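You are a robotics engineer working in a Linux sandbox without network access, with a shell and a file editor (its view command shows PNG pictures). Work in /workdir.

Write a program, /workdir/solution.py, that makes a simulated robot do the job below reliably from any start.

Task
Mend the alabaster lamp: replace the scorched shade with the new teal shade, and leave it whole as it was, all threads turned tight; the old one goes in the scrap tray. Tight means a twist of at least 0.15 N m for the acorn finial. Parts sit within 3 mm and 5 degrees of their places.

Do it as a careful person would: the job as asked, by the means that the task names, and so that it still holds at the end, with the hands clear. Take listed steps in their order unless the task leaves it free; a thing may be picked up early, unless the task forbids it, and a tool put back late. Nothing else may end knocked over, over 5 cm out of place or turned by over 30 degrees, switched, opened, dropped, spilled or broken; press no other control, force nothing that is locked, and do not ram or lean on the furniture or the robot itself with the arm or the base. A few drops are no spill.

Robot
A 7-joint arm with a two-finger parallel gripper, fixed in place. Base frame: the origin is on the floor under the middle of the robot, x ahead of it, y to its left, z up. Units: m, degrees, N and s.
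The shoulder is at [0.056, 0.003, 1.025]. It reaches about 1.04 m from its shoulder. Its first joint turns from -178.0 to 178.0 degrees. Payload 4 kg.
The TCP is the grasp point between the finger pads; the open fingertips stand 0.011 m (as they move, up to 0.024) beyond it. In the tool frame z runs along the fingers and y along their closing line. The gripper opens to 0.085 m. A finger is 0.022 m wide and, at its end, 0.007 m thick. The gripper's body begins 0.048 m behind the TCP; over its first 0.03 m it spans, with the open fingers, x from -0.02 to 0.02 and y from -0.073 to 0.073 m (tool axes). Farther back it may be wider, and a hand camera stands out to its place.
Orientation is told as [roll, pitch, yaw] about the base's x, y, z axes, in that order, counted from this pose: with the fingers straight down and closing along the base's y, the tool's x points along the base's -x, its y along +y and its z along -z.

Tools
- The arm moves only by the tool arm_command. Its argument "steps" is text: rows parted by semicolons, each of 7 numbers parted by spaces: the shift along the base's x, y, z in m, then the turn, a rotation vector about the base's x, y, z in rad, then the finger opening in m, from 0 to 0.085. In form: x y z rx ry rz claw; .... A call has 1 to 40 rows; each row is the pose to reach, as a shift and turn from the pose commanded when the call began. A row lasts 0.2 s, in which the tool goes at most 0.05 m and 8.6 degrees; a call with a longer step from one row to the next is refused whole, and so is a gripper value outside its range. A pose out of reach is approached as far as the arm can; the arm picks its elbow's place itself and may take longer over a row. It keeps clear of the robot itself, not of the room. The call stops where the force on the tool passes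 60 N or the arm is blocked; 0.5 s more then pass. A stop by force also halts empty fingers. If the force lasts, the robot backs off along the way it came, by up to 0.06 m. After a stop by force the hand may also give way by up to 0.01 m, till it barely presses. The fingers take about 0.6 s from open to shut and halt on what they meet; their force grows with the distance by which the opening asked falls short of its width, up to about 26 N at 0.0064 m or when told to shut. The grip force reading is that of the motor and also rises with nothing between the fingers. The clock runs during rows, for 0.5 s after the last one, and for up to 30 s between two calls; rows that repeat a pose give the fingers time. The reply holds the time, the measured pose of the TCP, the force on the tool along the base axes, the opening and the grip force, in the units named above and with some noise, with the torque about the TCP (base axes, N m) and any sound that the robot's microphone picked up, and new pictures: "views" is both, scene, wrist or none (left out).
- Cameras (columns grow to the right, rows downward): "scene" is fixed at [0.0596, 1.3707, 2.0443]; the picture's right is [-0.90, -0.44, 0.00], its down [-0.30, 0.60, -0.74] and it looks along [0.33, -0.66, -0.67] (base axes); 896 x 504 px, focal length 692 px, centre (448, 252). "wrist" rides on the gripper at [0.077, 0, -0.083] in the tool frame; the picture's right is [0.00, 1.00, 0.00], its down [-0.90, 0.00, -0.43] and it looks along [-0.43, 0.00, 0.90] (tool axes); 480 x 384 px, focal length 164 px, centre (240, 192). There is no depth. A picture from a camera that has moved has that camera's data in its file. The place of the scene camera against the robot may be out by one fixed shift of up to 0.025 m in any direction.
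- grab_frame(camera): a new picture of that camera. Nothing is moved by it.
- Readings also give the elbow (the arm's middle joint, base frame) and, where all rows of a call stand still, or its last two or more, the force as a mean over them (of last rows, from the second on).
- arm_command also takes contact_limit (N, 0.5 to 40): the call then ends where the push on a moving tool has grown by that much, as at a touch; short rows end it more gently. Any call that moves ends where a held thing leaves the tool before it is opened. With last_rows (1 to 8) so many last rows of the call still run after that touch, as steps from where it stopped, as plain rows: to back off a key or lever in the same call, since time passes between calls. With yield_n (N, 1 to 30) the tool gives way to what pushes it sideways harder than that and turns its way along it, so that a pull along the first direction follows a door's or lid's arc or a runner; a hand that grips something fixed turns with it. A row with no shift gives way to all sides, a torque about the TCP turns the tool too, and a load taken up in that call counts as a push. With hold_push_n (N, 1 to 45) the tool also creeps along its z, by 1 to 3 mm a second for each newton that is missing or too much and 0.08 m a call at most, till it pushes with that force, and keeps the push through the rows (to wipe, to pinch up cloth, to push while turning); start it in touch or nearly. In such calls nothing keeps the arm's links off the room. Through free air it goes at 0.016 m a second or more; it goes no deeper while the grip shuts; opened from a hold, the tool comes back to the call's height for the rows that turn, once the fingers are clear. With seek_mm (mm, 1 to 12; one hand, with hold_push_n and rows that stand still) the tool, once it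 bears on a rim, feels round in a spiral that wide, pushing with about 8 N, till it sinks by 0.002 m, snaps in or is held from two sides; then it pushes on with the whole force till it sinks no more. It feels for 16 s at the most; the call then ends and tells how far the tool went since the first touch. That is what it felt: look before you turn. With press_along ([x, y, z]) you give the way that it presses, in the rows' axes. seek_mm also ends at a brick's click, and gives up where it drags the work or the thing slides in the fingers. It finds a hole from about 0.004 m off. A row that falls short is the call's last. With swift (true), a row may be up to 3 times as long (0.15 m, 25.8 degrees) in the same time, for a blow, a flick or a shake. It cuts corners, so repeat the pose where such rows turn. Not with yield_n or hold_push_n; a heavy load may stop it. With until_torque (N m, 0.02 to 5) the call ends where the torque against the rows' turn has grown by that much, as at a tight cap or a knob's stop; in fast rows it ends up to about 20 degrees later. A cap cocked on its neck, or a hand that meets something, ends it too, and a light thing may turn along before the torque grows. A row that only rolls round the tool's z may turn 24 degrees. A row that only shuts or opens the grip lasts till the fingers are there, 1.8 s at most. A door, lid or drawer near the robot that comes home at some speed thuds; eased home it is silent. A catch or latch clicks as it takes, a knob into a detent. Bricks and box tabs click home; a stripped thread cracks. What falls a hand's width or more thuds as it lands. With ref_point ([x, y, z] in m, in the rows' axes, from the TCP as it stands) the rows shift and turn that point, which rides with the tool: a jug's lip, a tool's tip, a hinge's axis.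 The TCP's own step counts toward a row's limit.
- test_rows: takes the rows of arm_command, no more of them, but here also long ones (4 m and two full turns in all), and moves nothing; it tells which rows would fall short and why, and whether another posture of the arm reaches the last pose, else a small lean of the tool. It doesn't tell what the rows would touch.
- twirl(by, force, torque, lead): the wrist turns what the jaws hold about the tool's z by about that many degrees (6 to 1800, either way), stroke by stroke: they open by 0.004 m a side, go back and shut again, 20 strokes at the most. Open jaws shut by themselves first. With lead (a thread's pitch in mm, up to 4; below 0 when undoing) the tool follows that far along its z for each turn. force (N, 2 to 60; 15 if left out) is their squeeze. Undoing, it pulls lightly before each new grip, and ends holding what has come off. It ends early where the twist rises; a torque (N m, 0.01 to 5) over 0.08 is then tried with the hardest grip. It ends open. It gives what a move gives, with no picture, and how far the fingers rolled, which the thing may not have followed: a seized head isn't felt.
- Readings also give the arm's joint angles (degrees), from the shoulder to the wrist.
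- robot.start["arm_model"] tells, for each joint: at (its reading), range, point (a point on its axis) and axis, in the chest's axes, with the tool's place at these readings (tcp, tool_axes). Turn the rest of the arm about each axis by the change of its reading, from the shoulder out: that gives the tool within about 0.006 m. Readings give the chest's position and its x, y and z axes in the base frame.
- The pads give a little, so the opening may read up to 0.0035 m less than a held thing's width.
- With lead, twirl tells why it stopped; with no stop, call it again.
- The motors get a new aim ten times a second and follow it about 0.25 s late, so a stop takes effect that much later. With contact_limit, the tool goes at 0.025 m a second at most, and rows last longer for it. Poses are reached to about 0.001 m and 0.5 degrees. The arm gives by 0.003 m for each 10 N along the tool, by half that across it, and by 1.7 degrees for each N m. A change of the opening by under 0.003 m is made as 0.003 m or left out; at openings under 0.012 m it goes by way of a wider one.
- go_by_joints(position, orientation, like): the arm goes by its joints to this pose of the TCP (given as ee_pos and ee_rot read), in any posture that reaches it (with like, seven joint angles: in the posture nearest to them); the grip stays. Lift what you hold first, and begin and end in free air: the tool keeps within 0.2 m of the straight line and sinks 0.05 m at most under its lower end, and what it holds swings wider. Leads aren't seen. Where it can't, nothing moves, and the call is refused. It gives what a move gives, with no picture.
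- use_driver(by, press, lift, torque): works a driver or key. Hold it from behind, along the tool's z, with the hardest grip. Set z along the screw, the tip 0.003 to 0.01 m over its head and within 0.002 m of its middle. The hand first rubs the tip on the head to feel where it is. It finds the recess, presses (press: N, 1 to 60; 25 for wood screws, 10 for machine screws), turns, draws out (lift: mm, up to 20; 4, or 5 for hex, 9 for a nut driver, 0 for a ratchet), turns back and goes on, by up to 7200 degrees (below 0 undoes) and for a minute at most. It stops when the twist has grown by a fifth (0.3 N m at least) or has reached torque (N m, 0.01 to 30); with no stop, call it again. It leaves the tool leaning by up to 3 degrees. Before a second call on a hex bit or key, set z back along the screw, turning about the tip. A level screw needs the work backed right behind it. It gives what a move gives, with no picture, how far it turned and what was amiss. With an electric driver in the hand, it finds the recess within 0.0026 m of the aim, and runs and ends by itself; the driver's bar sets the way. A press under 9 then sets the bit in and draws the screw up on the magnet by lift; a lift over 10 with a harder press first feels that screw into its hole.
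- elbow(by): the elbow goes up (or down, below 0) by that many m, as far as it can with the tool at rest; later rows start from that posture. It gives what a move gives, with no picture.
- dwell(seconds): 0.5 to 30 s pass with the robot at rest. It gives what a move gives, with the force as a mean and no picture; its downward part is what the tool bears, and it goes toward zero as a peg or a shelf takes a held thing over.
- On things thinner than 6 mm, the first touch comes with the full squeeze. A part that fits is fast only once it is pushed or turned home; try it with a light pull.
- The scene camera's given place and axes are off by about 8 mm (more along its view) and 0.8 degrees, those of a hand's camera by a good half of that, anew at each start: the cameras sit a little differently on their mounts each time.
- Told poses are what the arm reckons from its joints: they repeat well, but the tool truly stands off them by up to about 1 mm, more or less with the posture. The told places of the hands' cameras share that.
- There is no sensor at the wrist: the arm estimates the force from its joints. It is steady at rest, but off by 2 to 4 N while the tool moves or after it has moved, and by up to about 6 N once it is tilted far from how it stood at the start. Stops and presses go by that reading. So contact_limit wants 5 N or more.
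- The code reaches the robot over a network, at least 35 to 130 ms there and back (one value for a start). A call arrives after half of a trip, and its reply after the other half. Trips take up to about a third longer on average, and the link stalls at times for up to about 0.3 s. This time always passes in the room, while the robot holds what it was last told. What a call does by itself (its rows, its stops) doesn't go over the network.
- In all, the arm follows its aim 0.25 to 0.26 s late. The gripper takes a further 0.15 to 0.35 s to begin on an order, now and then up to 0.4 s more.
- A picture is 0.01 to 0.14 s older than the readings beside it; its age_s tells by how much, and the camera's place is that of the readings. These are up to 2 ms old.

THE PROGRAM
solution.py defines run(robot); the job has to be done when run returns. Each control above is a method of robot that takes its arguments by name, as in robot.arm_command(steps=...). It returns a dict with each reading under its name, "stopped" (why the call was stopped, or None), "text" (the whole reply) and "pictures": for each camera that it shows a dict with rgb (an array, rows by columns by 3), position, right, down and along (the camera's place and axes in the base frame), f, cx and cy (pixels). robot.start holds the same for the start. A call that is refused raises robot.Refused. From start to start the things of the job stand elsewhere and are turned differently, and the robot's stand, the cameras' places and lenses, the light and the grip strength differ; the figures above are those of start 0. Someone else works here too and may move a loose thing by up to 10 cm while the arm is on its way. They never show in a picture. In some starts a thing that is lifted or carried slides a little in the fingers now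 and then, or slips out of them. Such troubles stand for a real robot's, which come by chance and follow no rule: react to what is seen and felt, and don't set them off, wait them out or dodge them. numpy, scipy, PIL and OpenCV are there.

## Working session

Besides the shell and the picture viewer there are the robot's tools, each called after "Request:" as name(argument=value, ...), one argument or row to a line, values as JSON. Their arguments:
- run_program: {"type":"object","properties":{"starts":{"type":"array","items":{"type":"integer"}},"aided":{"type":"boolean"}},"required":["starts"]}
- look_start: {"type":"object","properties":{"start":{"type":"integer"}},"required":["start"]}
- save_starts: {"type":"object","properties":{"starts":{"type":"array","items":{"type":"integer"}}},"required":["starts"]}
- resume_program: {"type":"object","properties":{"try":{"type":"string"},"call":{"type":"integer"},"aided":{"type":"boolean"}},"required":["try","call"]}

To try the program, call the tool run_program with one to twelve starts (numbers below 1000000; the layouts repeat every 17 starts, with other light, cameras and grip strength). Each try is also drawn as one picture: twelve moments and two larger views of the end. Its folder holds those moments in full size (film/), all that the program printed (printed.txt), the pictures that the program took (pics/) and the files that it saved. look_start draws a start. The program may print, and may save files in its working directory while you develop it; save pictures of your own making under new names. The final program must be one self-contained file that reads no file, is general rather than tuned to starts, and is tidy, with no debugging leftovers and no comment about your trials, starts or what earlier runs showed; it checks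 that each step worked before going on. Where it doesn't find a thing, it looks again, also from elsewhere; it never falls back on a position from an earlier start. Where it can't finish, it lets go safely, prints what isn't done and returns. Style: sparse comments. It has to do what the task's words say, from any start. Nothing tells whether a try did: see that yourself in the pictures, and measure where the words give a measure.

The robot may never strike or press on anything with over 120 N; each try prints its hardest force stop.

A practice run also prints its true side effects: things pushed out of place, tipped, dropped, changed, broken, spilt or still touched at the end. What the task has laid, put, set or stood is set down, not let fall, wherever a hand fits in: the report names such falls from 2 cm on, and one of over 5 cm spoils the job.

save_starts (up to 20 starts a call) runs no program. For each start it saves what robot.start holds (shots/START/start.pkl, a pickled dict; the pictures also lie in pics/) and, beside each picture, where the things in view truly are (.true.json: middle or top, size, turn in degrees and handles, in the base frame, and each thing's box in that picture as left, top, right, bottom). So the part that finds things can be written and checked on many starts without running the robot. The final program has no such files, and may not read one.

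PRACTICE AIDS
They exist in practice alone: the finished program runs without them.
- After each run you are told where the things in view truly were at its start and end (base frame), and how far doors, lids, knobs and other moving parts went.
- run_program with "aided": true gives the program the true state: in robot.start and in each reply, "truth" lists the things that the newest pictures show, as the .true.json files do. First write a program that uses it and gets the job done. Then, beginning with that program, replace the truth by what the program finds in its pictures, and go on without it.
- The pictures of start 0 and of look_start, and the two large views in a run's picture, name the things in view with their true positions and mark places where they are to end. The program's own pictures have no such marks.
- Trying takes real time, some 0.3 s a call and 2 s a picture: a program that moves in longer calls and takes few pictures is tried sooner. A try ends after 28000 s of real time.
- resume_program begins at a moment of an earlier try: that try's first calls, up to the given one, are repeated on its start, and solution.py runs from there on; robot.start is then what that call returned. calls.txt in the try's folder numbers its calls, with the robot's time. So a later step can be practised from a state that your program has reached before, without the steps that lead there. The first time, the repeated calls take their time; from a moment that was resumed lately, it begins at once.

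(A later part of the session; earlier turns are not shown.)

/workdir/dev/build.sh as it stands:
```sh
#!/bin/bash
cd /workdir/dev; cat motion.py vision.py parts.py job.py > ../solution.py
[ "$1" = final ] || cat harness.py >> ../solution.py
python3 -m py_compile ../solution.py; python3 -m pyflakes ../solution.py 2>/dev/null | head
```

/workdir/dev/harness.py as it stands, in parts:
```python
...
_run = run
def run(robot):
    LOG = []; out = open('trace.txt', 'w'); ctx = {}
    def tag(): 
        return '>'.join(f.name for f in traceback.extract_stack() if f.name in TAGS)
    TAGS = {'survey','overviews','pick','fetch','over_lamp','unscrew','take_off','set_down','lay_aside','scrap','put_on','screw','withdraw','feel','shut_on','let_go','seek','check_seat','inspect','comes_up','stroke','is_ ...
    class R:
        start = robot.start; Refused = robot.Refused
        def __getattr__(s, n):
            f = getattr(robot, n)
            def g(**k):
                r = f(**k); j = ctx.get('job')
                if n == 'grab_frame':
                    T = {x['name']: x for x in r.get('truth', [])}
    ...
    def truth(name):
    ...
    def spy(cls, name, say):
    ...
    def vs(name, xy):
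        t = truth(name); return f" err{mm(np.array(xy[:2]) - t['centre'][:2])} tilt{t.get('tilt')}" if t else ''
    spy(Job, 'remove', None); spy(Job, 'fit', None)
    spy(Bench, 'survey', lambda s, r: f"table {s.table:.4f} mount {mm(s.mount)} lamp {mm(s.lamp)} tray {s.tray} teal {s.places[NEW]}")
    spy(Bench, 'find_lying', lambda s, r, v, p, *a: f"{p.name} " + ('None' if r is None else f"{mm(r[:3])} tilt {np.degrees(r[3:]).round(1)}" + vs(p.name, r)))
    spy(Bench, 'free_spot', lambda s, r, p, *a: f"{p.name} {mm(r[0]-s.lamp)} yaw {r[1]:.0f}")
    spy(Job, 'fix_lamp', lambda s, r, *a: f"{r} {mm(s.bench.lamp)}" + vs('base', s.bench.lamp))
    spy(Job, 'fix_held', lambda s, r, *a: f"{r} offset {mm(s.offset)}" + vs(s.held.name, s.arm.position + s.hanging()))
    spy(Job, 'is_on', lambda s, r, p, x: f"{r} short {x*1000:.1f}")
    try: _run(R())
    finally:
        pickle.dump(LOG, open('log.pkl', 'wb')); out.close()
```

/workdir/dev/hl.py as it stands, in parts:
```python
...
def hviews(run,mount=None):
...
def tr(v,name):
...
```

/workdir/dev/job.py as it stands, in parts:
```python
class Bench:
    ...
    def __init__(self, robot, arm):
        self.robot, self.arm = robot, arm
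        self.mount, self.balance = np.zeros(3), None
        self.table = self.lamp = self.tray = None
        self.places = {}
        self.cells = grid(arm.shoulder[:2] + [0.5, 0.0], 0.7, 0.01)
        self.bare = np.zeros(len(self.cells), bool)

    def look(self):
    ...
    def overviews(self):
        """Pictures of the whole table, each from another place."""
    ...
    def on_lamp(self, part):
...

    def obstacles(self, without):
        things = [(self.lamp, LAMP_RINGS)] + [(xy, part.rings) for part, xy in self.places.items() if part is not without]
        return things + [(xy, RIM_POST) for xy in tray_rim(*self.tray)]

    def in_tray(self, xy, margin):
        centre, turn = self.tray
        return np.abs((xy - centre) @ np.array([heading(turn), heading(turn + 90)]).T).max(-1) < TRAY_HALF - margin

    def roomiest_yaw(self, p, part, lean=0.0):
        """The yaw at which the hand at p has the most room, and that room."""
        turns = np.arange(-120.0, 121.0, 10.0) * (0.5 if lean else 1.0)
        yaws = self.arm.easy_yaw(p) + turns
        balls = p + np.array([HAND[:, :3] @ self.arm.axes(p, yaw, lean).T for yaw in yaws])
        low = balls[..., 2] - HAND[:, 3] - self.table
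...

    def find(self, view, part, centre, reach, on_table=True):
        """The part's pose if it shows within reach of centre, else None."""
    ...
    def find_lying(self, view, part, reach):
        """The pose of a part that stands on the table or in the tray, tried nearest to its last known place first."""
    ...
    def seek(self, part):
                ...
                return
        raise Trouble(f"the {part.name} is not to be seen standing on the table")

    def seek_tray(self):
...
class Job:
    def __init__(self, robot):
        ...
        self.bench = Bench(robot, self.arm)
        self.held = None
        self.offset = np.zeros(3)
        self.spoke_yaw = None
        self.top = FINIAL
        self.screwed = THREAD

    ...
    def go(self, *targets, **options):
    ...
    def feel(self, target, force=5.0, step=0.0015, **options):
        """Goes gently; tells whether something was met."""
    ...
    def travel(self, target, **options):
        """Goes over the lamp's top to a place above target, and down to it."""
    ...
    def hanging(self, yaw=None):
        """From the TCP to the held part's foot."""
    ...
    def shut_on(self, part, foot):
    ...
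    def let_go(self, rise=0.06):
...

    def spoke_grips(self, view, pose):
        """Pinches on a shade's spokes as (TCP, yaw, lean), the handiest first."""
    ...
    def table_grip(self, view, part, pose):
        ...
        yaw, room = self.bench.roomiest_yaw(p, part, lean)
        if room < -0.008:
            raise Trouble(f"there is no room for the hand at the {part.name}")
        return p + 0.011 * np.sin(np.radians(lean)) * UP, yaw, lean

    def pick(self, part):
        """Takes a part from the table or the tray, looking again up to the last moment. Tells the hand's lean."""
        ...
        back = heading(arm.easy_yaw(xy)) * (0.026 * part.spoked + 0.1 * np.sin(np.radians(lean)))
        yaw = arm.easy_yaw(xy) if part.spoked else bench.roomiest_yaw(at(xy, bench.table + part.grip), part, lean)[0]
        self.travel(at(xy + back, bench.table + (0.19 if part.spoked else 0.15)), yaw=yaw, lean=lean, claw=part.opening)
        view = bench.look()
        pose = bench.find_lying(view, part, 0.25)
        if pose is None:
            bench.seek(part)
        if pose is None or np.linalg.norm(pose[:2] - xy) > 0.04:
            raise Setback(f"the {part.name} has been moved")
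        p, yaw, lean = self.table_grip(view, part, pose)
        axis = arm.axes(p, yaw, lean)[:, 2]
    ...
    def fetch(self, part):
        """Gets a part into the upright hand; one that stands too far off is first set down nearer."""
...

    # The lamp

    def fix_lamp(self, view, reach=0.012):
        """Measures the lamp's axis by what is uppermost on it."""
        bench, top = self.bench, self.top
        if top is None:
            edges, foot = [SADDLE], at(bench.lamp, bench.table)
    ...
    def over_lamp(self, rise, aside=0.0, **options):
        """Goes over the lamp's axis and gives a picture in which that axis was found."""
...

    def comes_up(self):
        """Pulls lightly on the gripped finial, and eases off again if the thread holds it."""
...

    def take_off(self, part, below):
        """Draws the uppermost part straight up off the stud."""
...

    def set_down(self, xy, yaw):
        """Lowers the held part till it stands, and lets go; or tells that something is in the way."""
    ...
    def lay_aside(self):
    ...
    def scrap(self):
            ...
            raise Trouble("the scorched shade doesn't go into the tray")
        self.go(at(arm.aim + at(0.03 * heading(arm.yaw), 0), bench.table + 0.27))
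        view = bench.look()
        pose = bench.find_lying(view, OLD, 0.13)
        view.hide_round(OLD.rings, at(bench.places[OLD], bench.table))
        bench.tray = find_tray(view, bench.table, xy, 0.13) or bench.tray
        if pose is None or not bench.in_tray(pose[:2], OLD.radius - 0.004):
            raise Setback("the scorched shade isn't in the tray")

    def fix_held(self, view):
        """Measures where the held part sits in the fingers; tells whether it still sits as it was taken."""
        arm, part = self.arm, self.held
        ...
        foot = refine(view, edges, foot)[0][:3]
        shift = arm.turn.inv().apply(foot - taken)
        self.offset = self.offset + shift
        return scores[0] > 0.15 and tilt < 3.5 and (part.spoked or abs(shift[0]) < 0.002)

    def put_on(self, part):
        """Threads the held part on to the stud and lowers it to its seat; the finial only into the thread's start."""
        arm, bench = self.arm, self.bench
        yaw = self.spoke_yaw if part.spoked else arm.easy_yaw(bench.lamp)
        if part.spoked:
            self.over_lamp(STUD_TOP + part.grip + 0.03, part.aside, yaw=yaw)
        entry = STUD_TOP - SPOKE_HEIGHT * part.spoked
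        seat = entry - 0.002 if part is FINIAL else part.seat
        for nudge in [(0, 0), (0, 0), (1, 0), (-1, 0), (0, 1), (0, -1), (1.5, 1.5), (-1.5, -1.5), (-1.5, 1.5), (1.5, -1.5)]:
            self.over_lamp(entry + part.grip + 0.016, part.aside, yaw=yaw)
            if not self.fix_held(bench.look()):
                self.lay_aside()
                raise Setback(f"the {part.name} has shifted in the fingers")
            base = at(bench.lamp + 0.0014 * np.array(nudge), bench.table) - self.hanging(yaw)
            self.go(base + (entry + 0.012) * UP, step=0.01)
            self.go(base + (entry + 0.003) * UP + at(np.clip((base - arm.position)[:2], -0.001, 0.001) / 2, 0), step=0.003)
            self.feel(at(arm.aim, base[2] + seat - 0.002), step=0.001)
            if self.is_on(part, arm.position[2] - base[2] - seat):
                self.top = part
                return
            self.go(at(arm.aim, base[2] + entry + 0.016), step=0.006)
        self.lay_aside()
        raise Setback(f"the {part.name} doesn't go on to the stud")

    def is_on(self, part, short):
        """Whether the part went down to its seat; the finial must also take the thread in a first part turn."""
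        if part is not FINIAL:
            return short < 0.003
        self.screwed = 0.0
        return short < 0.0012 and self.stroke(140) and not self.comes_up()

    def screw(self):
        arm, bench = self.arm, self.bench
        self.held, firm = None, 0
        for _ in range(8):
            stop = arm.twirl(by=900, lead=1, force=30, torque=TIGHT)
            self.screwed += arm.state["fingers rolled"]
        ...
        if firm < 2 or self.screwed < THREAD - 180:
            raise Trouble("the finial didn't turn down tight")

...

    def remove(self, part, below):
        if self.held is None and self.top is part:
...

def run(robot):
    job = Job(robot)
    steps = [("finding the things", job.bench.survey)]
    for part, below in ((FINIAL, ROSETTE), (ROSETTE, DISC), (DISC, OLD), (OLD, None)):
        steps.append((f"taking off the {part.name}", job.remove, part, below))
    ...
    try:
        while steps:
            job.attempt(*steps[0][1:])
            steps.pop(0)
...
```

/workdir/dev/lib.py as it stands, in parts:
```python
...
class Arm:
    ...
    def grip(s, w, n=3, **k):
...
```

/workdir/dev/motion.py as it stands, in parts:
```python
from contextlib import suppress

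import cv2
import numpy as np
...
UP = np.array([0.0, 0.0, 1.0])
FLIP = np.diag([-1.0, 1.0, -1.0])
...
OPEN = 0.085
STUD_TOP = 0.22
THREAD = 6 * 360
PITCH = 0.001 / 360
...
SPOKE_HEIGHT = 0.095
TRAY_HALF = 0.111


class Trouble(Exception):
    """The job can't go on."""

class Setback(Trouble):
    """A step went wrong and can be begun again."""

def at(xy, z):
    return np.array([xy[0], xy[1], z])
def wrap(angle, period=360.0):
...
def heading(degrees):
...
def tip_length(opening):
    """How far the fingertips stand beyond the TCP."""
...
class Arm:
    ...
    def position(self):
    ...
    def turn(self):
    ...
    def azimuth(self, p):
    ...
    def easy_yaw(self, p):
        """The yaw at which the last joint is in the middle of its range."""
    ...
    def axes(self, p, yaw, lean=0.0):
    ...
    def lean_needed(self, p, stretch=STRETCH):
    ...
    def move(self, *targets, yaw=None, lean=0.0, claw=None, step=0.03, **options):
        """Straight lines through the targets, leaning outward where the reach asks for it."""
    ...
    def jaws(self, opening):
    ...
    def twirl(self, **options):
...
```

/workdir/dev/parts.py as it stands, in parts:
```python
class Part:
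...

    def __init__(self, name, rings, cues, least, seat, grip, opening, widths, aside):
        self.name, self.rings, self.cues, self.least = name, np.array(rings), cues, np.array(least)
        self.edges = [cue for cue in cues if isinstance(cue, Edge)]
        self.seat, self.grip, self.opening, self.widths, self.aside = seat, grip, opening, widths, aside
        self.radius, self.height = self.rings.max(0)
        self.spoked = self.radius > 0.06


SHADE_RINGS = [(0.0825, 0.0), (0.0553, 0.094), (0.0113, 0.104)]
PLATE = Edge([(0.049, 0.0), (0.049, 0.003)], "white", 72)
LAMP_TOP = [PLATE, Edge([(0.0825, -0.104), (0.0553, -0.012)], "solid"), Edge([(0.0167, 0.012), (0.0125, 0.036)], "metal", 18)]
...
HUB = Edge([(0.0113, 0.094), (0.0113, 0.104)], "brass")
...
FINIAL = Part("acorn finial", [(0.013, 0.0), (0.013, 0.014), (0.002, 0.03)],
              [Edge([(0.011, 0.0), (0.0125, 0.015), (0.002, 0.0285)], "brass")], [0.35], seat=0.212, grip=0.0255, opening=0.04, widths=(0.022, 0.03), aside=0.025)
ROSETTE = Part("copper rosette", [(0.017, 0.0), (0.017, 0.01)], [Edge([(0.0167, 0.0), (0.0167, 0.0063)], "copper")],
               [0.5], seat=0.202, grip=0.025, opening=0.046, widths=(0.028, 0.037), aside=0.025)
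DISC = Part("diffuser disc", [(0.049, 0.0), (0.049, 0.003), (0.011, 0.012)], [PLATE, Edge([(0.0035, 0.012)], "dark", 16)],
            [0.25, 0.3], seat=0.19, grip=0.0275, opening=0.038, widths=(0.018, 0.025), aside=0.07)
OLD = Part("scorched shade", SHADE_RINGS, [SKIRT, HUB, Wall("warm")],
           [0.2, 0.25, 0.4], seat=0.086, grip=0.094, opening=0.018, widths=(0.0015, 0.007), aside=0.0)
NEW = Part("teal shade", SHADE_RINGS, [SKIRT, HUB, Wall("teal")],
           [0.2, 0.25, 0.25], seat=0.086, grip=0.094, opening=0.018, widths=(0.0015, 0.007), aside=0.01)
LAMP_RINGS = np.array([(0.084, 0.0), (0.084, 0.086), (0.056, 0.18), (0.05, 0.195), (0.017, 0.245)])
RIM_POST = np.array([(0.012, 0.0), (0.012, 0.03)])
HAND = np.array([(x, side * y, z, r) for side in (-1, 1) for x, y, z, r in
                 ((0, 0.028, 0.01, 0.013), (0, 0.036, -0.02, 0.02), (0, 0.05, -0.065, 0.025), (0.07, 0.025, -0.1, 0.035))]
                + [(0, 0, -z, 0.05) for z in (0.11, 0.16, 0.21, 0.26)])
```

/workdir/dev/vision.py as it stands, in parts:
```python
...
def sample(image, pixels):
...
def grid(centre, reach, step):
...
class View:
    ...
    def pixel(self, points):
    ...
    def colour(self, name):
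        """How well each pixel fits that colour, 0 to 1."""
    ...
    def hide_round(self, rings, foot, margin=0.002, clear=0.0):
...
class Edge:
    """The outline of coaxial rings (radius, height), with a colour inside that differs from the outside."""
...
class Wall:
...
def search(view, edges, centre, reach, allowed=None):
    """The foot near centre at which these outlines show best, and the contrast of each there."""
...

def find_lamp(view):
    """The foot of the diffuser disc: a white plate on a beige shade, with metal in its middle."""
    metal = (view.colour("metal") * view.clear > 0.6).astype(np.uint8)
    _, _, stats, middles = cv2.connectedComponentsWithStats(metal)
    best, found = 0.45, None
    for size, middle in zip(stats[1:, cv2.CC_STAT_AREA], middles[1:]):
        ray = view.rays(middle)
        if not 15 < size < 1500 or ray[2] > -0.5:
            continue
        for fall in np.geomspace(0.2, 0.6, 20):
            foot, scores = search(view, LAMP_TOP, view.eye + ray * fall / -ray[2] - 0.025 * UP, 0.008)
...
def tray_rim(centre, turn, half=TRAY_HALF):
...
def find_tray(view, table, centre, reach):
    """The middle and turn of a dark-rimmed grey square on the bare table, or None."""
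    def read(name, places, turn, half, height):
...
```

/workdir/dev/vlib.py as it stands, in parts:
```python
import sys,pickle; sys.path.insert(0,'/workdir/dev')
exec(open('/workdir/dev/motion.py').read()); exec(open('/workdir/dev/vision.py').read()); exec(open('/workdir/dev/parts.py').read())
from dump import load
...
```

View /tmp/a.png

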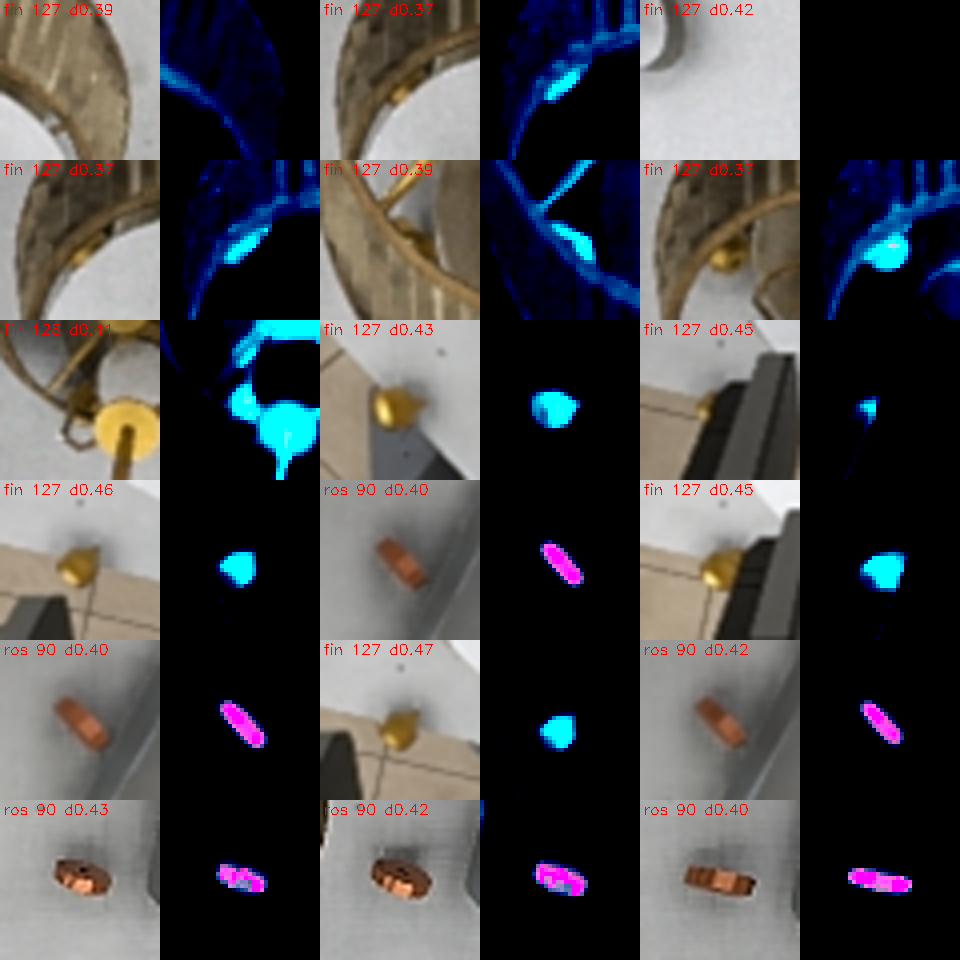

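```bash
cd /workdir/dev; cp job.py job_v1.py; python3 - <<'E'
from hl import *
V=hviews('023_start9'); print({k:(x.get('centre'),x.get('size')) for k,x in V[0].T.items() if 'base' in k or 'leaf' in k})
E
python3 - <<'E'
s=open('/workdir/dev/vision.py').read()
s=s.replace('''def find_lamp(view):
    """The foot of the diffuser disc: a white plate on a beige shade, with metal in its middle."""
    metal = (view.colour("metal") * view.clear > 0.6).astype(np.uint8)
    _, _, stats, middles = cv2.connectedComponentsWithStats(metal)
    best, found = 0.45, None
    for size, middle in zip(stats[1:, cv2.CC_STAT_AREA], middles[1:]):
        ray = view.rays(middle)
        if not 15 < size < 1500 or ray[2] > -0.5:
            continue
''','''def patches(view, colour):
    """The area of each patch of that colour below the camera, and the ray through its middle."""
    _, _, stats, middles = cv2.connectedComponentsWithStats((view.colour(colour) * view.clear > 0.6).astype(np.uint8))
    return [(area, ray) for area, ray in zip(stats[1:, cv2.CC_STAT_AREA], view.rays(middles[1:])) if ray[2] < -0.5]


class Resting:
    """The ways in which a small round thing comes to rest; its middle is the point of its axis to grip at."""

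    def __init__(self, rings, middle, tilts, colour):
        self.colour, self.ways = colour, heading(np.arange(0, 360, 15)).T
        body = np.array([at(r * way, z - middle) for r, z in rings for way in self.ways])
        turns = [Rotation.from_euler("yz", [tilt, turn], degrees=True) for tilt in tilts for turn in range(0, 360 if tilt else 1, 10)]
        self.axes = np.array([turn.apply(UP) for turn in turns])
        self.shapes = np.array([turn.apply(body) for turn in turns])

    def match(self, view, place):
        """For each way: its misfit with the patch that shows over place, and where its middle then is. Or None."""
        fall = view.eye[2] - place[2] - 0.01
        ground = grid(place, 0.04, 0.0005)
        side = int(np.sqrt(len(ground)))
        pixels = view.pixel(np.c_[ground, np.full(len(ground), place[2] + 0.01)])
        inside = (sample(view.colour("metal"), pixels) > 0.6).astype(np.uint8).reshape(side, side)
        labels = cv2.connectedComponents(inside)[1].ravel()
        votes = np.bincount(labels, sample(view.colour(self.colour), pixels) * (labels > 0))
        patch = labels == np.argmax(votes)
        if votes.max() < 300 or sample(view.clear, pixels[patch]).min() < 0.5:
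            return None
        middles = place - self.shapes[..., 2].min(1)[:, None] * UP
        rays = middles[:, None] + self.shapes - view.eye
        model = (fall * rays[..., :2] / -rays[..., 2:] @ self.ways.T).max(1)
        gaps = ((ground[patch] - view.eye[:2]) @ self.ways.T).max(0) - model
        shifts = 2 * gaps @ self.ways / len(self.ways)
        gaps -= shifts @ self.ways.T
        gaps -= np.clip(gaps.mean(1, keepdims=True), -0.001, 0.001)
        return np.sqrt((gaps ** 2).mean(1)), middles + np.c_[shifts, np.zeros(len(shifts))]


def find_lamp(view):
    """The foot of the diffuser disc: a white plate on a beige shade, with metal in its middle."""
    best, found = 0.45, None
    for area, ray in patches(view, "metal"):
        if not 15 < area < 1500:
            continue
''')
open('/workdir/dev/vision.py','w').write(s)
s=open('/workdir/dev/parts.py').read()
s=s.replace("widths, aside):","widths, aside, resting=None):").replace("        self.spoked = self.radius > 0.06\n","        self.spoked, self.resting = self.radius > 0.06, resting\n")
s=s.replace('''              [Edge([(0.011, 0.0), (0.0125, 0.015), (0.002, 0.0285)], "brass")], [0.35], seat=0.212, grip=0.0255, opening=0.04, widths=(0.022, 0.03), aside=0.025)''',
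'''              [Edge(ACORN, "brass")], [0.35], seat=0.212, grip=0.0255, opening=0.04, widths=(0.021, 0.033), aside=0.025,
              resting=Resting(ACORN, 0.009, (0, 90, 127), "brass"))''')
s=s.replace('''widths=(0.028, 0.037), aside=0.025)''','''widths=(0.028, 0.037), aside=0.025,
               resting=Resting([(0.0167, 0.0), (0.0167, 0.0063), (0.004, 0.01)], 0.003, (0, 90), "copper"))''')
s=s.replace('PLATE = Edge(','ACORN = [(0.011, 0.0), (0.0125, 0.015), (0.002, 0.0285)]\nPLATE = Edge(')
s=s.replace('RIM_POST =','BARE_LAMP_RINGS = np.array([(0.05, 0.0), (0.05, 0.16), (0.012, 0.22)])\nRIM_POST =')
s+='''NUDGES = sorted((i * heading(0) + j * heading(60) for i in range(-3, 4) for j in range(-3, 4)), key=np.linalg.norm)
'''
open('/workdir/dev/parts.py','w').write(s)
E
cat > t20.py <<'E'
from hl import *
import glob
for run in sorted(glob.glob('/workdir/runs/022_*'))+sorted(glob.glob('/workdir/runs/023_*'))[:3]:
    V=hviews(run.split('/')[-1])
    for n,P in (('finial',FINIAL),('rosette',ROSETTE)):
        out=[]
        for v in V:
            t=tr(v,n)
            if t and 0.7<t['centre'][2]<0.76 and np.linalg.norm(v.eye-t['centre'])<0.45 and np.linalg.norm(v.tcp-t['centre'])>0.05:
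                m=P.resting.match(v,at(t['centre'],0.74))
                if m is None: continue
                k=np.argmin(m[0]); a=P.resting.axes[k]
                out.append(f"{t['tilt']}>{np.degrees(np.arccos(a[2])):.0f}/{np.degrees(np.arctan2(a[1],a[0])):.0f} {m[0][k]*1e3:.1f}({m[0][0]*1e3:.1f}) d{np.linalg.norm(v.eye-t['centre']):.2f}")
        if out: print(run[-11:],n,' | '.join(out[:7]))
E
python3 t20.py
```

```text
{}
/022_start1 finial 127>0/0 2.7(2.7) d0.37 | 127>127/150 3.4(3.4) d0.37 | 127>0/0 4.2(4.2) d0.39 | 127>90/-20 8.1(9.9) d0.37 | 128>90/-120 10.2(11.7) d0.41
/022_start1 rosette 0>0/0 1.2(1.2) d0.39 | 0>90/-110 1.9(2.6) d0.42 | 0>0/0 0.9(0.9) d0.40 | 0>0/0 13.3(13.3) d0.42 | 0>0/0 1.2(1.2) d0.41
022_start14 finial 127>127/170 0.9(1.2) d0.43
022_start14 rosette 90>90/-30 1.9(5.8) d0.40 | 90>90/-30 1.5(5.4) d0.40 | 90>90/-30 2.0(5.8) d0.42
022_start16 finial 0>127/-170 1.0(1.3) d0.35 | 0>0/0 2.4(2.4) d0.38
/022_start3 rosette 0>0/0 0.7(0.7) d0.40 | 0>0/0 0.4(0.4) d0.39 | 0>0/0 0.9(0.9) d0.45
/022_start5 finial 0>0/0 0.3(0.3) d0.38 | 0>127/180 3.7(4.0) d0.41 | 0>0/0 1.1(1.1) d0.43
/022_start7 finial 0>0/0 0.4(0.4) d0.38 | 0>127/160 2.5(2.7) d0.41 | 0>127/180 2.7(3.0) d0.43 | 0>127/160 2.2(2.4) d0.41 | 0>0/0 0.3(0.3) d0.38
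/022_start7 rosette 90>90/-10 1.6(4.9) d0.43 | 90>90/-10 1.5(4.2) d0.42 | 90>90/-10 1.0(5.6) d0.40 | 90>90/-10 1.5(4.2) d0.42 | 90>0/0 9.1(9.1) d0.42
/022_start8 rosette 0>0/0 1.2(1.2) d0.38 | 0>90/80 2.6(4.4) d0.41 | 0>0/0 1.8(1.8) d0.43
/023_start0 finial 0>0/0 0.6(0.6) d0.18 | 0>127/110 2.5(2.8) d0.42 | 0>90/10 15.9(17.4) d0.35 | 0>90/10 15.9(17.4) d0.35 | 0>90/10 15.9(17.4) d0.35 | 0>127/-100 0.8(3.7) d0.43 | 0>90/0 16.1(17.6) d0.35
/023_start0 rosette 0>0/0 0.5(0.5) d0.25 | 0>0/0 0.2(0.2) d0.18 | 0>0/0 0.2(0.2) d0.18 | 0>90/-50 3.0(4.8) d0.42 | 0>0/0 10.2(10.2) d0.42 | 0>0/0 0.5(0.5) d0.37 | 0>0/0 0.5(0.5) d0.29
023_start10 finial 0>0/0 0.6(0.6) d0.17 | 0>127/110 1.6(2.0) d0.42 | 0>0/0 1.4(1.4) d0.45 | 0>90/-10 20.8(22.4) d0.35 | 0>90/-10 20.8(22.4) d0.35 | 0>127/-80 0.6(2.9) d0.36 | 0>0/0 0.5(0.5) d0.23
023_start10 rosette 0>0/0 0.2(0.2) d0.18 | 0>0/0 1.2(1.2) d0.41 | 0>90/70 5.0(7.3) d0.41 | 0>0/0 1.3(1.3) d0.41 | 0>0/0 1.1(1.1) d0.37 | 0>0/0 1.0(1.0) d0.37 | 0>0/0 1.1(1.1) d0.37
023_start15 finial 0>0/0 0.7(0.7) d0.18
```

```bash
cd /workdir/dev; python3 - <<'E'
s=open('motion.py').read()
s=s.replace('''def at(xy, z):''','''class Mislaid(Trouble):
    """A part that fell can't be found or reached."""


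def at(xy, z):''',1)
open('motion.py','w').write(s)

s=open('job.py').read()
def sub(old,new,cnt=1):
    global s
    assert old in s, old
    s=s.replace(old,new,cnt)
def cut(a,b,new):
    global s
    i=s.index(a); j=s.index(b,i); s=s[:i]+new+s[j:]

sub('''        self.places = {}
''','''        self.stack, self.places = [OLD, DISC, ROSETTE, FINIAL], {}
''')
cut('    def obstacles(self','    def in_tray','''    def obstacles(self, without, shaded=True):
        things = [(xy, part.rings) for part, xy in self.places.items() if part is not without]
        return things + [(self.lamp, LAMP_RINGS if shaded else BARE_LAMP_RINGS)] + [(xy, RIM_POST) for xy in tray_rim(*self.tray)]

''')
cut('    def roomiest_yaw(self','    def find(self','''    def room(self, p, part, yaws, lean=0.0, shaded=True):
        """The gap between the hand at p and all but that part, for each of these yaws."""
        balls = p + np.array([HAND[:, :3] @ self.arm.axes(p, yaw, lean).T for yaw in yaws])
        low = balls[..., 2] - HAND[:, 3] - self.table
        return np.min([np.linalg.norm(balls[..., :2] - xy, axis=-1) - HAND[:, 3] - np.interp(low, rings[:, 1], rings[:, 0], right=-1.0)
                       for xy, rings in self.obstacles(part, shaded)], (0, 2))

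    def roomiest_yaw(self, p, part, lean=0.0):
        """The yaw at which the hand at p has the most room, and that room."""
        turns = np.arange(-120.0, 121.0, 10.0) * (0.5 if lean else 1.0)
        room = self.room(p, part, self.arm.easy_yaw(p) + turns, lean)
        best = np.argmax(np.minimum(room, 0.03) - 1e-4 * abs(turns))
        return self.arm.easy_yaw(p) + turns[best], room[best]

    def free_spot(self, part, near, roomy=False):
        """A place on the bare table, in upright reach and close to near, with room for the part and the hand.
        A roomy one also lets the hand take any yaw, or lie low."""
        side = int(np.sqrt(len(self.cells)))
        free = self.bare & ~self.in_tray(self.cells, -0.01)
        if part in self.places and not roomy:
            free |= np.linalg.norm(self.cells - self.places[part], axis=1) < part.radius + 0.04
        room = 0.01 * cv2.distanceTransform(free.reshape(side, side).astype(np.uint8), cv2.DIST_L2, 5).ravel() - 0.005
        for xy, rings in self.obstacles(part):
            room = np.minimum(room, np.linalg.norm(self.cells - xy, axis=1) - rings[0, 0])
        room -= part.radius
        radius = np.linalg.norm(self.cells - self.arm.shoulder[:2], axis=1)
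        merit = np.minimum(room, 0.05) - 0.1 * np.linalg.norm(self.cells - near, axis=1) - 0.2 * np.maximum(radius - 0.6, 0)
        if NEW in self.places and part is not NEW:
            inward = self.arm.shoulder[:2] + heading(self.arm.azimuth(self.places[NEW])) * min(self.arm.radius(self.places[NEW]), 0.66)
            merit -= np.maximum(0.14 + part.radius - np.linalg.norm(self.cells - inward, axis=1), 0)
        fit = np.flatnonzero((room > 0.01) & (radius > (0.48 if roomy else 0.36)) & (radius < 0.68))
        spots = []
        for cell in fit[np.argsort(-merit[fit])][:None if roomy else 600:4]:
            p = at(self.cells[cell], self.table + part.grip)
            yaw, gap = self.roomiest_yaw(p, part)
            if roomy:
                yaw = self.arm.easy_yaw(p)
                gap = min(*self.room(p, part, yaw + np.arange(0, 360, 45)), *self.room(p, part, [yaw], LOW_LEAN))
            if gap > 0.005:
                spots.append((merit[cell] + min(gap, 0.025), cell, yaw))
        if not spots:
            raise Trouble(f"there is no free place for the {part.name}")
        _, cell, yaw = max(spots)
        return self.cells[cell], yaw

''')
sub('''        raise Trouble(f"the {part.name} is not to be seen standing on the table")
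''','''        raise Mislaid(f"the {part.name} is not to be seen standing on the table")

    def glints(self, view, part):
        """Places on the table, in the tray or on the disc at which the view shows what may be this small part."""
        for other, xy in self.places.items():
            if other is not part:
                view.hide_round(HUB.rings if other.spoked else other.rings[-1:], at(xy, self.table), 0.004)
        view.hide_round(np.array([(0.012, 0.18), (0.012, 0.22)]), at(self.lamp, self.table), 0.003)
        found = []
        for area, ray in patches(view, part.resting.colour):
            for level in (0.0, DISC_TOP):
                depth = (view.eye[2] - self.table - level - 0.01) / -ray[2]
                xy = (view.eye + depth * ray)[:2]
                share = area * (depth / view.f / part.radius) ** 2 / np.pi
                there = np.linalg.norm(xy - self.lamp) < 0.06 and DISC in self.stack if level else 0.25 < self.arm.radius(xy) < 0.92
                match = there and 0.15 < share < 3 and part.resting.match(view, at(xy, self.table + level))
                if match and match[0].min() < 0.004:
                    found.append((match[0].min(), *xy, self.table + level))
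        return [np.array(place) for _, *place in sorted(found)]
''')
sub('''        self.top = FINIAL
''','''        self.astray = set()
''')
sub('''            self.held = None
            raise Setback(f"the {part.name} left the fingers")''','''            self.held = None
            self.astray.add(part)
            raise Setback(f"the {part.name} left the fingers")''')
sub('''    def spoke_grips(self, view, pose):''','''    def spoke_grips(self, view, pose):''')
sub('''        if room < -0.008:
            raise Trouble(f"there is no room for the hand at the {part.name}")
''','''        if room < -0.008:
            raise Mislaid(f"there is no room for the hand at the {part.name}")
''')
sub('''        yaw = arm.easy_yaw(xy) if part.spoked else bench.roomiest_yaw(at(xy, bench.table + part.grip), part, lean)[0]
''','''        yaw = arm.easy_yaw(xy) if part.spoked else self.table_grip(None, part, at(xy, bench.table))[1]
''')
sub('''        if pose is None:
            bench.seek(part)
        if pose is None or np.linalg.norm(pose[:2] - xy) > 0.04:
            raise Setback(f"the {part.name} has been moved")
''','''        if pose is None or (part.resting and not self.stands(view, part, pose)):
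            self.astray.add(part)
            raise Setback(f"the {part.name} isn't standing where it was")
        if np.linalg.norm(pose[:2] - xy) > 0.04:
            raise Setback(f"the {part.name} has been moved")
''')
sub('''    def pick(self, part):''','''    def stands(self, view, part, pose):
        match = part.resting.match(view, pose[:3])
        return not self.bench.in_tray(pose[:2], 0.0) and (match is None or match[0][0] < match[0].min() + 0.0004)

    def pick(self, part):''')
sub('''    # The lamp
''','''    # What has fallen

    def study(self, part, place):
        """From three sides: the middle and the axis of the small part that lies at place, or None."""
        arm, bench = self.arm, self.bench
        close = place[2] < bench.table + 0.1 and np.linalg.norm(place[:2] - bench.lamp) > 0.125
        matches = []
        for turn in (-100, 0, 100):
            back = 0.1 * np.sin(np.radians(arm.lean_needed(place + 0.17 * UP))) * heading(arm.easy_yaw(place))
            self.travel(at(place[:2] + back, bench.table + (0.17 if close else 0.285)), yaw=arm.easy_yaw(place) + turn, claw=OPEN)
            match = part.resting.match(bench.look(), place)
            if match and match[0].min() < 0.0018:
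                matches.append(match)
                place = at(match[1][np.argmin(match[0])], place[2])
        if matches:
            misfits, middles = (np.array(values) for values in zip(*matches))
            best = np.argmin((misfits ** 2).sum(0))
            if misfits[:, best].mean() < 0.0016 and np.ptp(middles[:, best], axis=0).max() < 0.012:
                return middles[:, best].mean(0), part.resting.axes[best]
        return None

    def spot(self, part):
        """Where and how a small part lies: its middle, its axis, and the level under it."""
        arm, bench = self.arm, self.bench
        self.travel(at(bench.places[part], bench.table + 0.3), yaw=arm.easy_yaw(bench.places[part]), claw=OPEN)
        for view in chain([bench.look()], bench.overviews()):
            for place in bench.glints(view, part)[:3]:
                place[2] += TRAY_FLOOR * bench.in_tray(place[:2], 0.0)
                if found := self.study(part, place):
                    bench.places[part] = found[0][:2]
                    return *found, place[2]
        raise Mislaid(f"the {part.name} is not to be seen")

    def take_fallen(self, part, middle, axis, level):
        """Grips a small part across its axis as far as room and reach allow."""
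        arm, bench = self.arm, self.bench
        lean = arm.lean_needed(middle + 0.05 * UP, 0.985)
        easy, along = arm.easy_yaw(middle), np.degrees(np.arctan2(-axis[1], -axis[0]))
        yaws = easy + np.arange(-170.0, 171.0, 5.0)
        if level > bench.table + 0.1:
            out = middle[:2] - bench.lamp
            merit = -abs(wrap(yaws - np.degrees(np.arctan2(out[1], out[0])), 180)) - 0.01 * abs(yaws - easy)
        else:
            room = bench.room(at(middle, level + 0.025), part, yaws, lean, bool(bench.stack))
            askew = (abs(wrap(yaws - along, 180)) + 0.05 * abs(wrap(yaws - along))) * (axis[2] < 0.9)
            merit = 5000 * np.minimum(room, 0.006) - askew - 0.01 * abs(yaws - easy) - 20 * np.maximum(abs(yaws - easy) * lean / 30 - 45, 0)
            if room[np.argmax(merit)] < -0.008:
                raise Mislaid(f"there is no room for the hand at the {part.name}")
        yaw = yaws[np.argmax(merit)]
        axes = arm.axes(middle, yaw, lean)
        clearance = abs(axes[2]) @ [0.011, part.opening / 2 + 0.007, tip_length(part.opening)] + 0.0015
        p = middle + axes[:, 2] * (level + clearance - middle[2]) / axes[2, 2]
        self.travel(at(p - 0.1 * axes[:, 2], max(level + 0.09, bench.table + 0.17)), yaw=yaw, lean=lean, claw=part.opening)
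        self.feel(p - 0.03 * axes[:, 2], force=7.0, step=0.005, lean=lean)
        self.feel(p, force=6.0, lean=lean)
        if not self.shut_on(part, middle):
            self.go(at(p - 0.1 * axes[:, 2], level + 0.1), lean=lean)
            raise Setback(f"the fingers missed the {part.name}")

    def stand_up(self, part):
        """Brings a small part on to its foot on the open table; one that lies is tipped up by leaning the hand."""
        arm, bench = self.arm, self.bench
        for _ in range(6):
            middle, axis, level = self.spot(part)
            if axis[2] > 0.9 and level == bench.table and bench.roomiest_yaw(at(middle, level + part.grip), part)[1] > 0:
                return
            xy, yaw = bench.free_spot(part, bench.lamp, roomy=True)
            self.take_fallen(part, middle, axis, level)
            forward, sideways, down = axis @ arm.turn.as_matrix() @ FLIP
            tilt = np.degrees(np.arctan2(forward, -down)) % 360
            tips = abs(sideways) < 0.6 and 45 < tilt < 170
            lean = 0.0 if not tips else LOW_LEAN if tilt < LOW_LEAN + 35 else min(tilt - 90, LOW_LEAN)
            self.go(at(arm.aim, arm.aim[2] + 0.04), lean=arm.lean, step=0.01)
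            self.travel(at(xy, bench.table + 0.1), yaw=yaw)
            self.go(at(xy, bench.table + 0.06), lean=lean)
            self.feel(at(xy, bench.table + 0.015), lean=lean)
            bench.places[part] = xy
            self.let_go()
            self.go(at(arm.aim, bench.table + 0.17))
        raise Mislaid(f"the {part.name} can't be stood upright")

    def regain(self, part):
        """Finds a part that isn't where it should be: it may have fallen back on to the stud."""
        arm, bench = self.arm, self.bench
        if self.held:
            self.put_down()
        self.travel(at(bench.lamp, bench.table + 0.29), yaw=arm.easy_yaw(bench.lamp), claw=OPEN)
        if len(bench.stack) == part.layer and self.sits(bench.look(), part):
            bench.stack.append(part)
            del bench.places[part]
        elif part.resting:
            self.stand_up(part)
        else:
            bench.seek(part)
        self.astray.remove(part)

    # The lamp

    def sits(self, view, part):
        cues = part.cues[:1 + part.spoked]
        scores = search(view, cues, self.finial_foot() if part is FINIAL else self.bench.on_lamp(part), 0.004)[1]
        return np.all(scores > part.least[:len(cues)])
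''')
sub('''        bench, top = self.bench, self.top
''','''        bench = self.bench
        top = bench.stack[-1] if bench.stack else None
''')
cut('    def comes_up(self','    def take_off(self','''    def comes_up(self, rise=0.008):
        """Pulls lightly on the gripped part, and eases off again if the lamp holds it."""
        start = self.arm.aim
        if self.feel(start + rise * UP, force=8.0, step=max(0.001, rise / 12)):
            self.go(start, step=0.002)
            return False
        return True

    def stroke(self, degrees):
        """Turns the gripped finial in one go, following its thread; undoing, with a light pull."""
        arm = self.arm
        pull = 0.0013 * (degrees < 0) * UP
        arm.move(arm.aim + pull)
        arm.move(arm.aim - degrees * PITCH * UP, yaw=arm.yaw - degrees)
        arm.move(arm.aim - pull)
        self.screwed += degrees

    def finial_foot(self):
        return self.bench.on_lamp(FINIAL) + np.clip(THREAD - self.screwed, 0, THREAD) * PITCH * UP

    def unscrew(self):
        """Undoes the finial. Let go at the thread's end it catches again, so the last strokes are made in one grip."""
        arm, bench = self.arm, self.bench
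        self.over_lamp(0.28, claw=0.045)
        if self.feel(self.finial_foot() + (FINIAL.grip + 0.001) * UP, force=7.0, step=0.003):
            raise Setback("the fingers met the finial")
        for _ in range(6):
            if self.screwed > 150:
                stop = arm.twirl(by=-float(min(self.screwed - 90, 900)), lead=-1, force=30)
                self.screwed = 0.0 if "come off" in stop else self.screwed + arm.state["fingers rolled"]
        arm.jaws(FINIAL.opening)
        self.go(self.finial_foot() + FINIAL.grip * UP, yaw=arm.easy_yaw(bench.lamp) - 130, step=0.002)
        if self.shut_on(FINIAL, self.finial_foot()):
            bench.stack.pop()
            for _ in range(6):
                if self.screwed > 15:
                    self.stroke(-min(self.screwed + 25, 175))
                left, self.screwed = self.screwed, 0.0
                if self.comes_up():
                    return self.go(at(arm.aim, bench.table + 0.275), step=0.006)
                self.screwed = left
                self.stroke(-20)
            bench.stack.append(FINIAL)
            self.let_go()
        raise Setback("the finial didn't come off")

''')
cut('    def take_off(self','    def set_down(self','''    def take_off(self, part):
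        """Draws the uppermost part straight up off the stud."""
        arm, bench = self.arm, self.bench
        view = self.over_lamp(0.275, claw=part.opening)
        foot = bench.on_lamp(part)
        grips = self.spoke_grips(view, np.r_[foot, 0, 0]) if part.spoked else [(foot + part.grip * UP, arm.yaw, 0.0)]
        for p, yaw, _ in grips:
            if part.spoked:
                self.go(at(p, arm.aim[2]), yaw=yaw)
            if not self.feel(p, force=7.0, step=0.003) and self.shut_on(part, foot):
                bench.stack.pop()
                self.spoke_yaw = yaw
                if self.comes_up(0.045):
                    return self.go(at(p, bench.table + STUD_TOP + part.grip + 0.03), step=0.015)
                bench.stack.append(part)
                self.let_go(0.0)
            self.go(at(arm.aim, bench.table + 0.275))
        raise Setback(f"the {part.name} didn't come off")

    def put_down(self):
        """Lowers what is held till it rests on something, and lets go."""
        self.feel(at(self.arm.aim, self.bench.table + self.held.grip - 0.01), step=0.003, lean=self.arm.lean)
        self.let_go()

''')
sub('''        self.go(at(arm.aim + at(0.03 * heading(arm.yaw), 0), bench.table + 0.27))
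        view = bench.look()
        pose = bench.find_lying(view, OLD, 0.13)
        view.hide_round(OLD.rings, at(bench.places[OLD], bench.table))
        bench.tray = find_tray(view, bench.table, xy, 0.13) or bench.tray
        if pose is None or not bench.in_tray(pose[:2], OLD.radius - 0.004):
            raise Setback("the scorched shade isn't in the tray")
''','''        if not self.scrapped():
            raise Setback("the scorched shade isn't in the tray")

    def scrapped(self):
        arm, bench = self.arm, self.bench
        xy, yaw = bench.tray[0], arm.easy_yaw(bench.tray[0])
        self.travel(at(xy + 0.05 * heading(yaw), bench.table + 0.27), yaw=yaw)
        view = bench.look()
        pose = bench.find_lying(view, OLD, 0.13)
        view.hide_round(OLD.rings, at(bench.places[OLD], bench.table))
        bench.tray = find_tray(view, bench.table, xy, 0.13) or bench.tray
        return pose is not None and bench.in_tray(pose[:2], OLD.radius - 0.004)
''')
sub('''        return scores[0] > 0.15 and tilt < 3.5 and (part.spoked or abs(shift[0]) < 0.002)''','''        return scores[0] > 0.15 and tilt < 3.5''')
sub('''        shift = arm.turn.inv().apply(foot - taken)
        self.offset = self.offset + shift
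''','''        self.offset = self.offset + arm.turn.inv().apply(foot - taken)
''')
sub("tells whether it still sits as it was taken","tells whether it shows there and hangs straight")
cut('    def put_on(self','    def screw(self','''    def put_on(self, part):
        """Threads the held part on to the stud, feeling for it touch by touch, and lowers it to its seat."""
        arm, bench = self.arm, self.bench
        yaw = self.spoke_yaw if part.spoked else arm.easy_yaw(bench.lamp)
        if part.spoked:
            self.over_lamp(STUD_TOP + part.grip + 0.03, part.aside, yaw=yaw)
        entry = STUD_TOP - SPOKE_HEIGHT * part.spoked
        seat, spacing = (entry - 0.002, 0.0012) if part is FINIAL else (part.seat, 0.0016)
        for count in (7, 19, 37):
            self.over_lamp(entry + part.grip + 0.016, part.aside, yaw=yaw)
            if not self.fix_held(bench.look()):
                break
            for nudge in NUDGES[:count]:
                base = at(bench.lamp + spacing * nudge, bench.table) - self.hanging(yaw)
                self.go(at(base, arm.aim[2]), base + (entry + 0.005) * UP, yaw=yaw, step=0.006)
                self.feel(base + (seat - 0.002) * UP, step=0.001)
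                height = arm.position[2] - base[2]
                if self.is_on(part, height - seat, max(0.008, entry + 0.006 - height)):
                    return bench.stack.append(part)
                self.offset[2] -= np.clip(height - entry - 0.0006, 0.0, 0.003)
        self.lay_aside()
        raise Setback(f"the {part.name} doesn't go on to the stud as it is held")

    def is_on(self, part, short, rise):
        """Whether the part went down to its seat, or the finial took the thread. If not, it is lifted again."""
        if part is not FINIAL:
            return short < 0.003 or not self.comes_up(rise)
        self.screwed = 0.0
        if short > 0.0012 and self.comes_up():
            return False
        self.stroke(140)
        if self.comes_up():
            self.screwed = 0.0
        return self.screwed > 0

''')
sub('''            raise Trouble("the finial didn't turn down tight")''','''            raise Trouble("the finial didn't turn down tight")''')
cut('    def remove(self','def run(robot)','''    def acquire(self, part):
        if part in self.astray:
            self.regain(part)
        if self.held is None and part in self.bench.stack:
            self.unscrew() if part is FINIAL else self.take_off(part)
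        if self.held is None:
            self.fetch(part)

    def remove(self, part):
        if part is OLD:
            self.acquire(part)
            return self.scrap()
        with suppress(Mislaid):
            if part in self.astray:
                self.regain(part)
            if part in self.bench.stack or self.held:
                self.acquire(part)
                self.lay_aside()

    def gather(self):
        """With the shade off, looks again for what fell and couldn't be had."""
        for part in list(self.astray):
            with suppress(Mislaid):
                self.regain(part)

    def fit(self, part):
        self.acquire(part)
        self.put_on(part)
        self.screw() if part is FINIAL else self.let_go(self.bench.table + 0.275 - self.arm.aim[2])

    def inspect(self):
        if self.held or OLD in self.astray or not self.scrapped():
            self.remove(OLD)
        view = self.over_lamp(0.29, claw=OPEN)
        if not (self.sits(view, FINIAL) and self.sits(view, DISC)):
            raise Trouble("the lamp doesn't look whole")

    def withdraw(self):
        """Sets down what is held, and takes the hand clear."""
        arm, bench = self.arm, self.bench
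        for way in (self.lay_aside, self.put_down):
            with suppress(Trouble):
                if self.held:
                    way()
        arm.move(at(arm.aim, max(arm.aim[2], arm.shoulder[2] + 0.03)))
        arm.move(arm.shoulder + at(0.42 * heading(arm.azimuth(arm.aim)), 0.15), claw=OPEN)


''')
cut('    for part, below in ((FINIAL','    try:\n        while steps','''    steps += [(f"taking off the {part.name}", job.remove, part) for part in (FINIAL, ROSETTE, DISC, OLD)]
    steps += [("gathering the parts", job.gather)]
    steps += [(f"fitting the {part.name}", job.fit, part) for part in (NEW, DISC, ROSETTE, FINIAL)]
    steps += [("the last check", job.inspect)]
''')
open('job.py','w').write(s)

s=open('motion.py').read()
s=s.replace("from contextlib import suppress\n","from contextlib import suppress\nfrom itertools import chain\n").replace("TRAY_HALF = 0.111\n","TRAY_HALF = 0.111\nTRAY_FLOOR = 0.0035\nDISC_TOP = 0.193\nLOW_LEAN = 62.0\n")
open('motion.py','w').write(s)
s=open('parts.py').read()
s=s.replace("least, seat, grip,","least, layer, seat, grip,").replace("        self.seat, self.grip,","        self.layer = layer\n        self.seat, self.grip,")
s=s.replace("seat=0.212","layer=3, seat=0.212").replace("seat=0.202","layer=2, seat=0.202").replace("seat=0.19,","layer=1, seat=0.19,").replace("seat=0.086","layer=0, seat=0.086")
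open('parts.py','w').write(s)
s=open('harness.py').read()
s=s.replace("'stand_up','locate'","'stand_up','regain','study','take_fallen','spot','scrapped'").replace('lambda s, r, p, x: f"{r} short','lambda s, r, p, x, y: f"{r} short')
s=s.replace("    try: _run(R())","""    spy(Job, 'sits', lambda s, r, v, p: f"{p.name} {r}")
    spy(Job, 'stands', lambda s, r, v, p, q: f"{p.name} {r}" + vs(p.name, q))
    spy(Job, 'study', lambda s, r, p, q: f"{p.name} at {mm(q)} " + ('None' if r is None else f"{mm(r[0])} axis {r[1].round(2)}") + f" truth {(truth(p.name) or {}).get('centre')} {(truth(p.name) or {}).get('tilt')}")
    try: _run(R())""")
open('harness.py','w').write(s)
E
./build.sh
```

```text
(no output)
```

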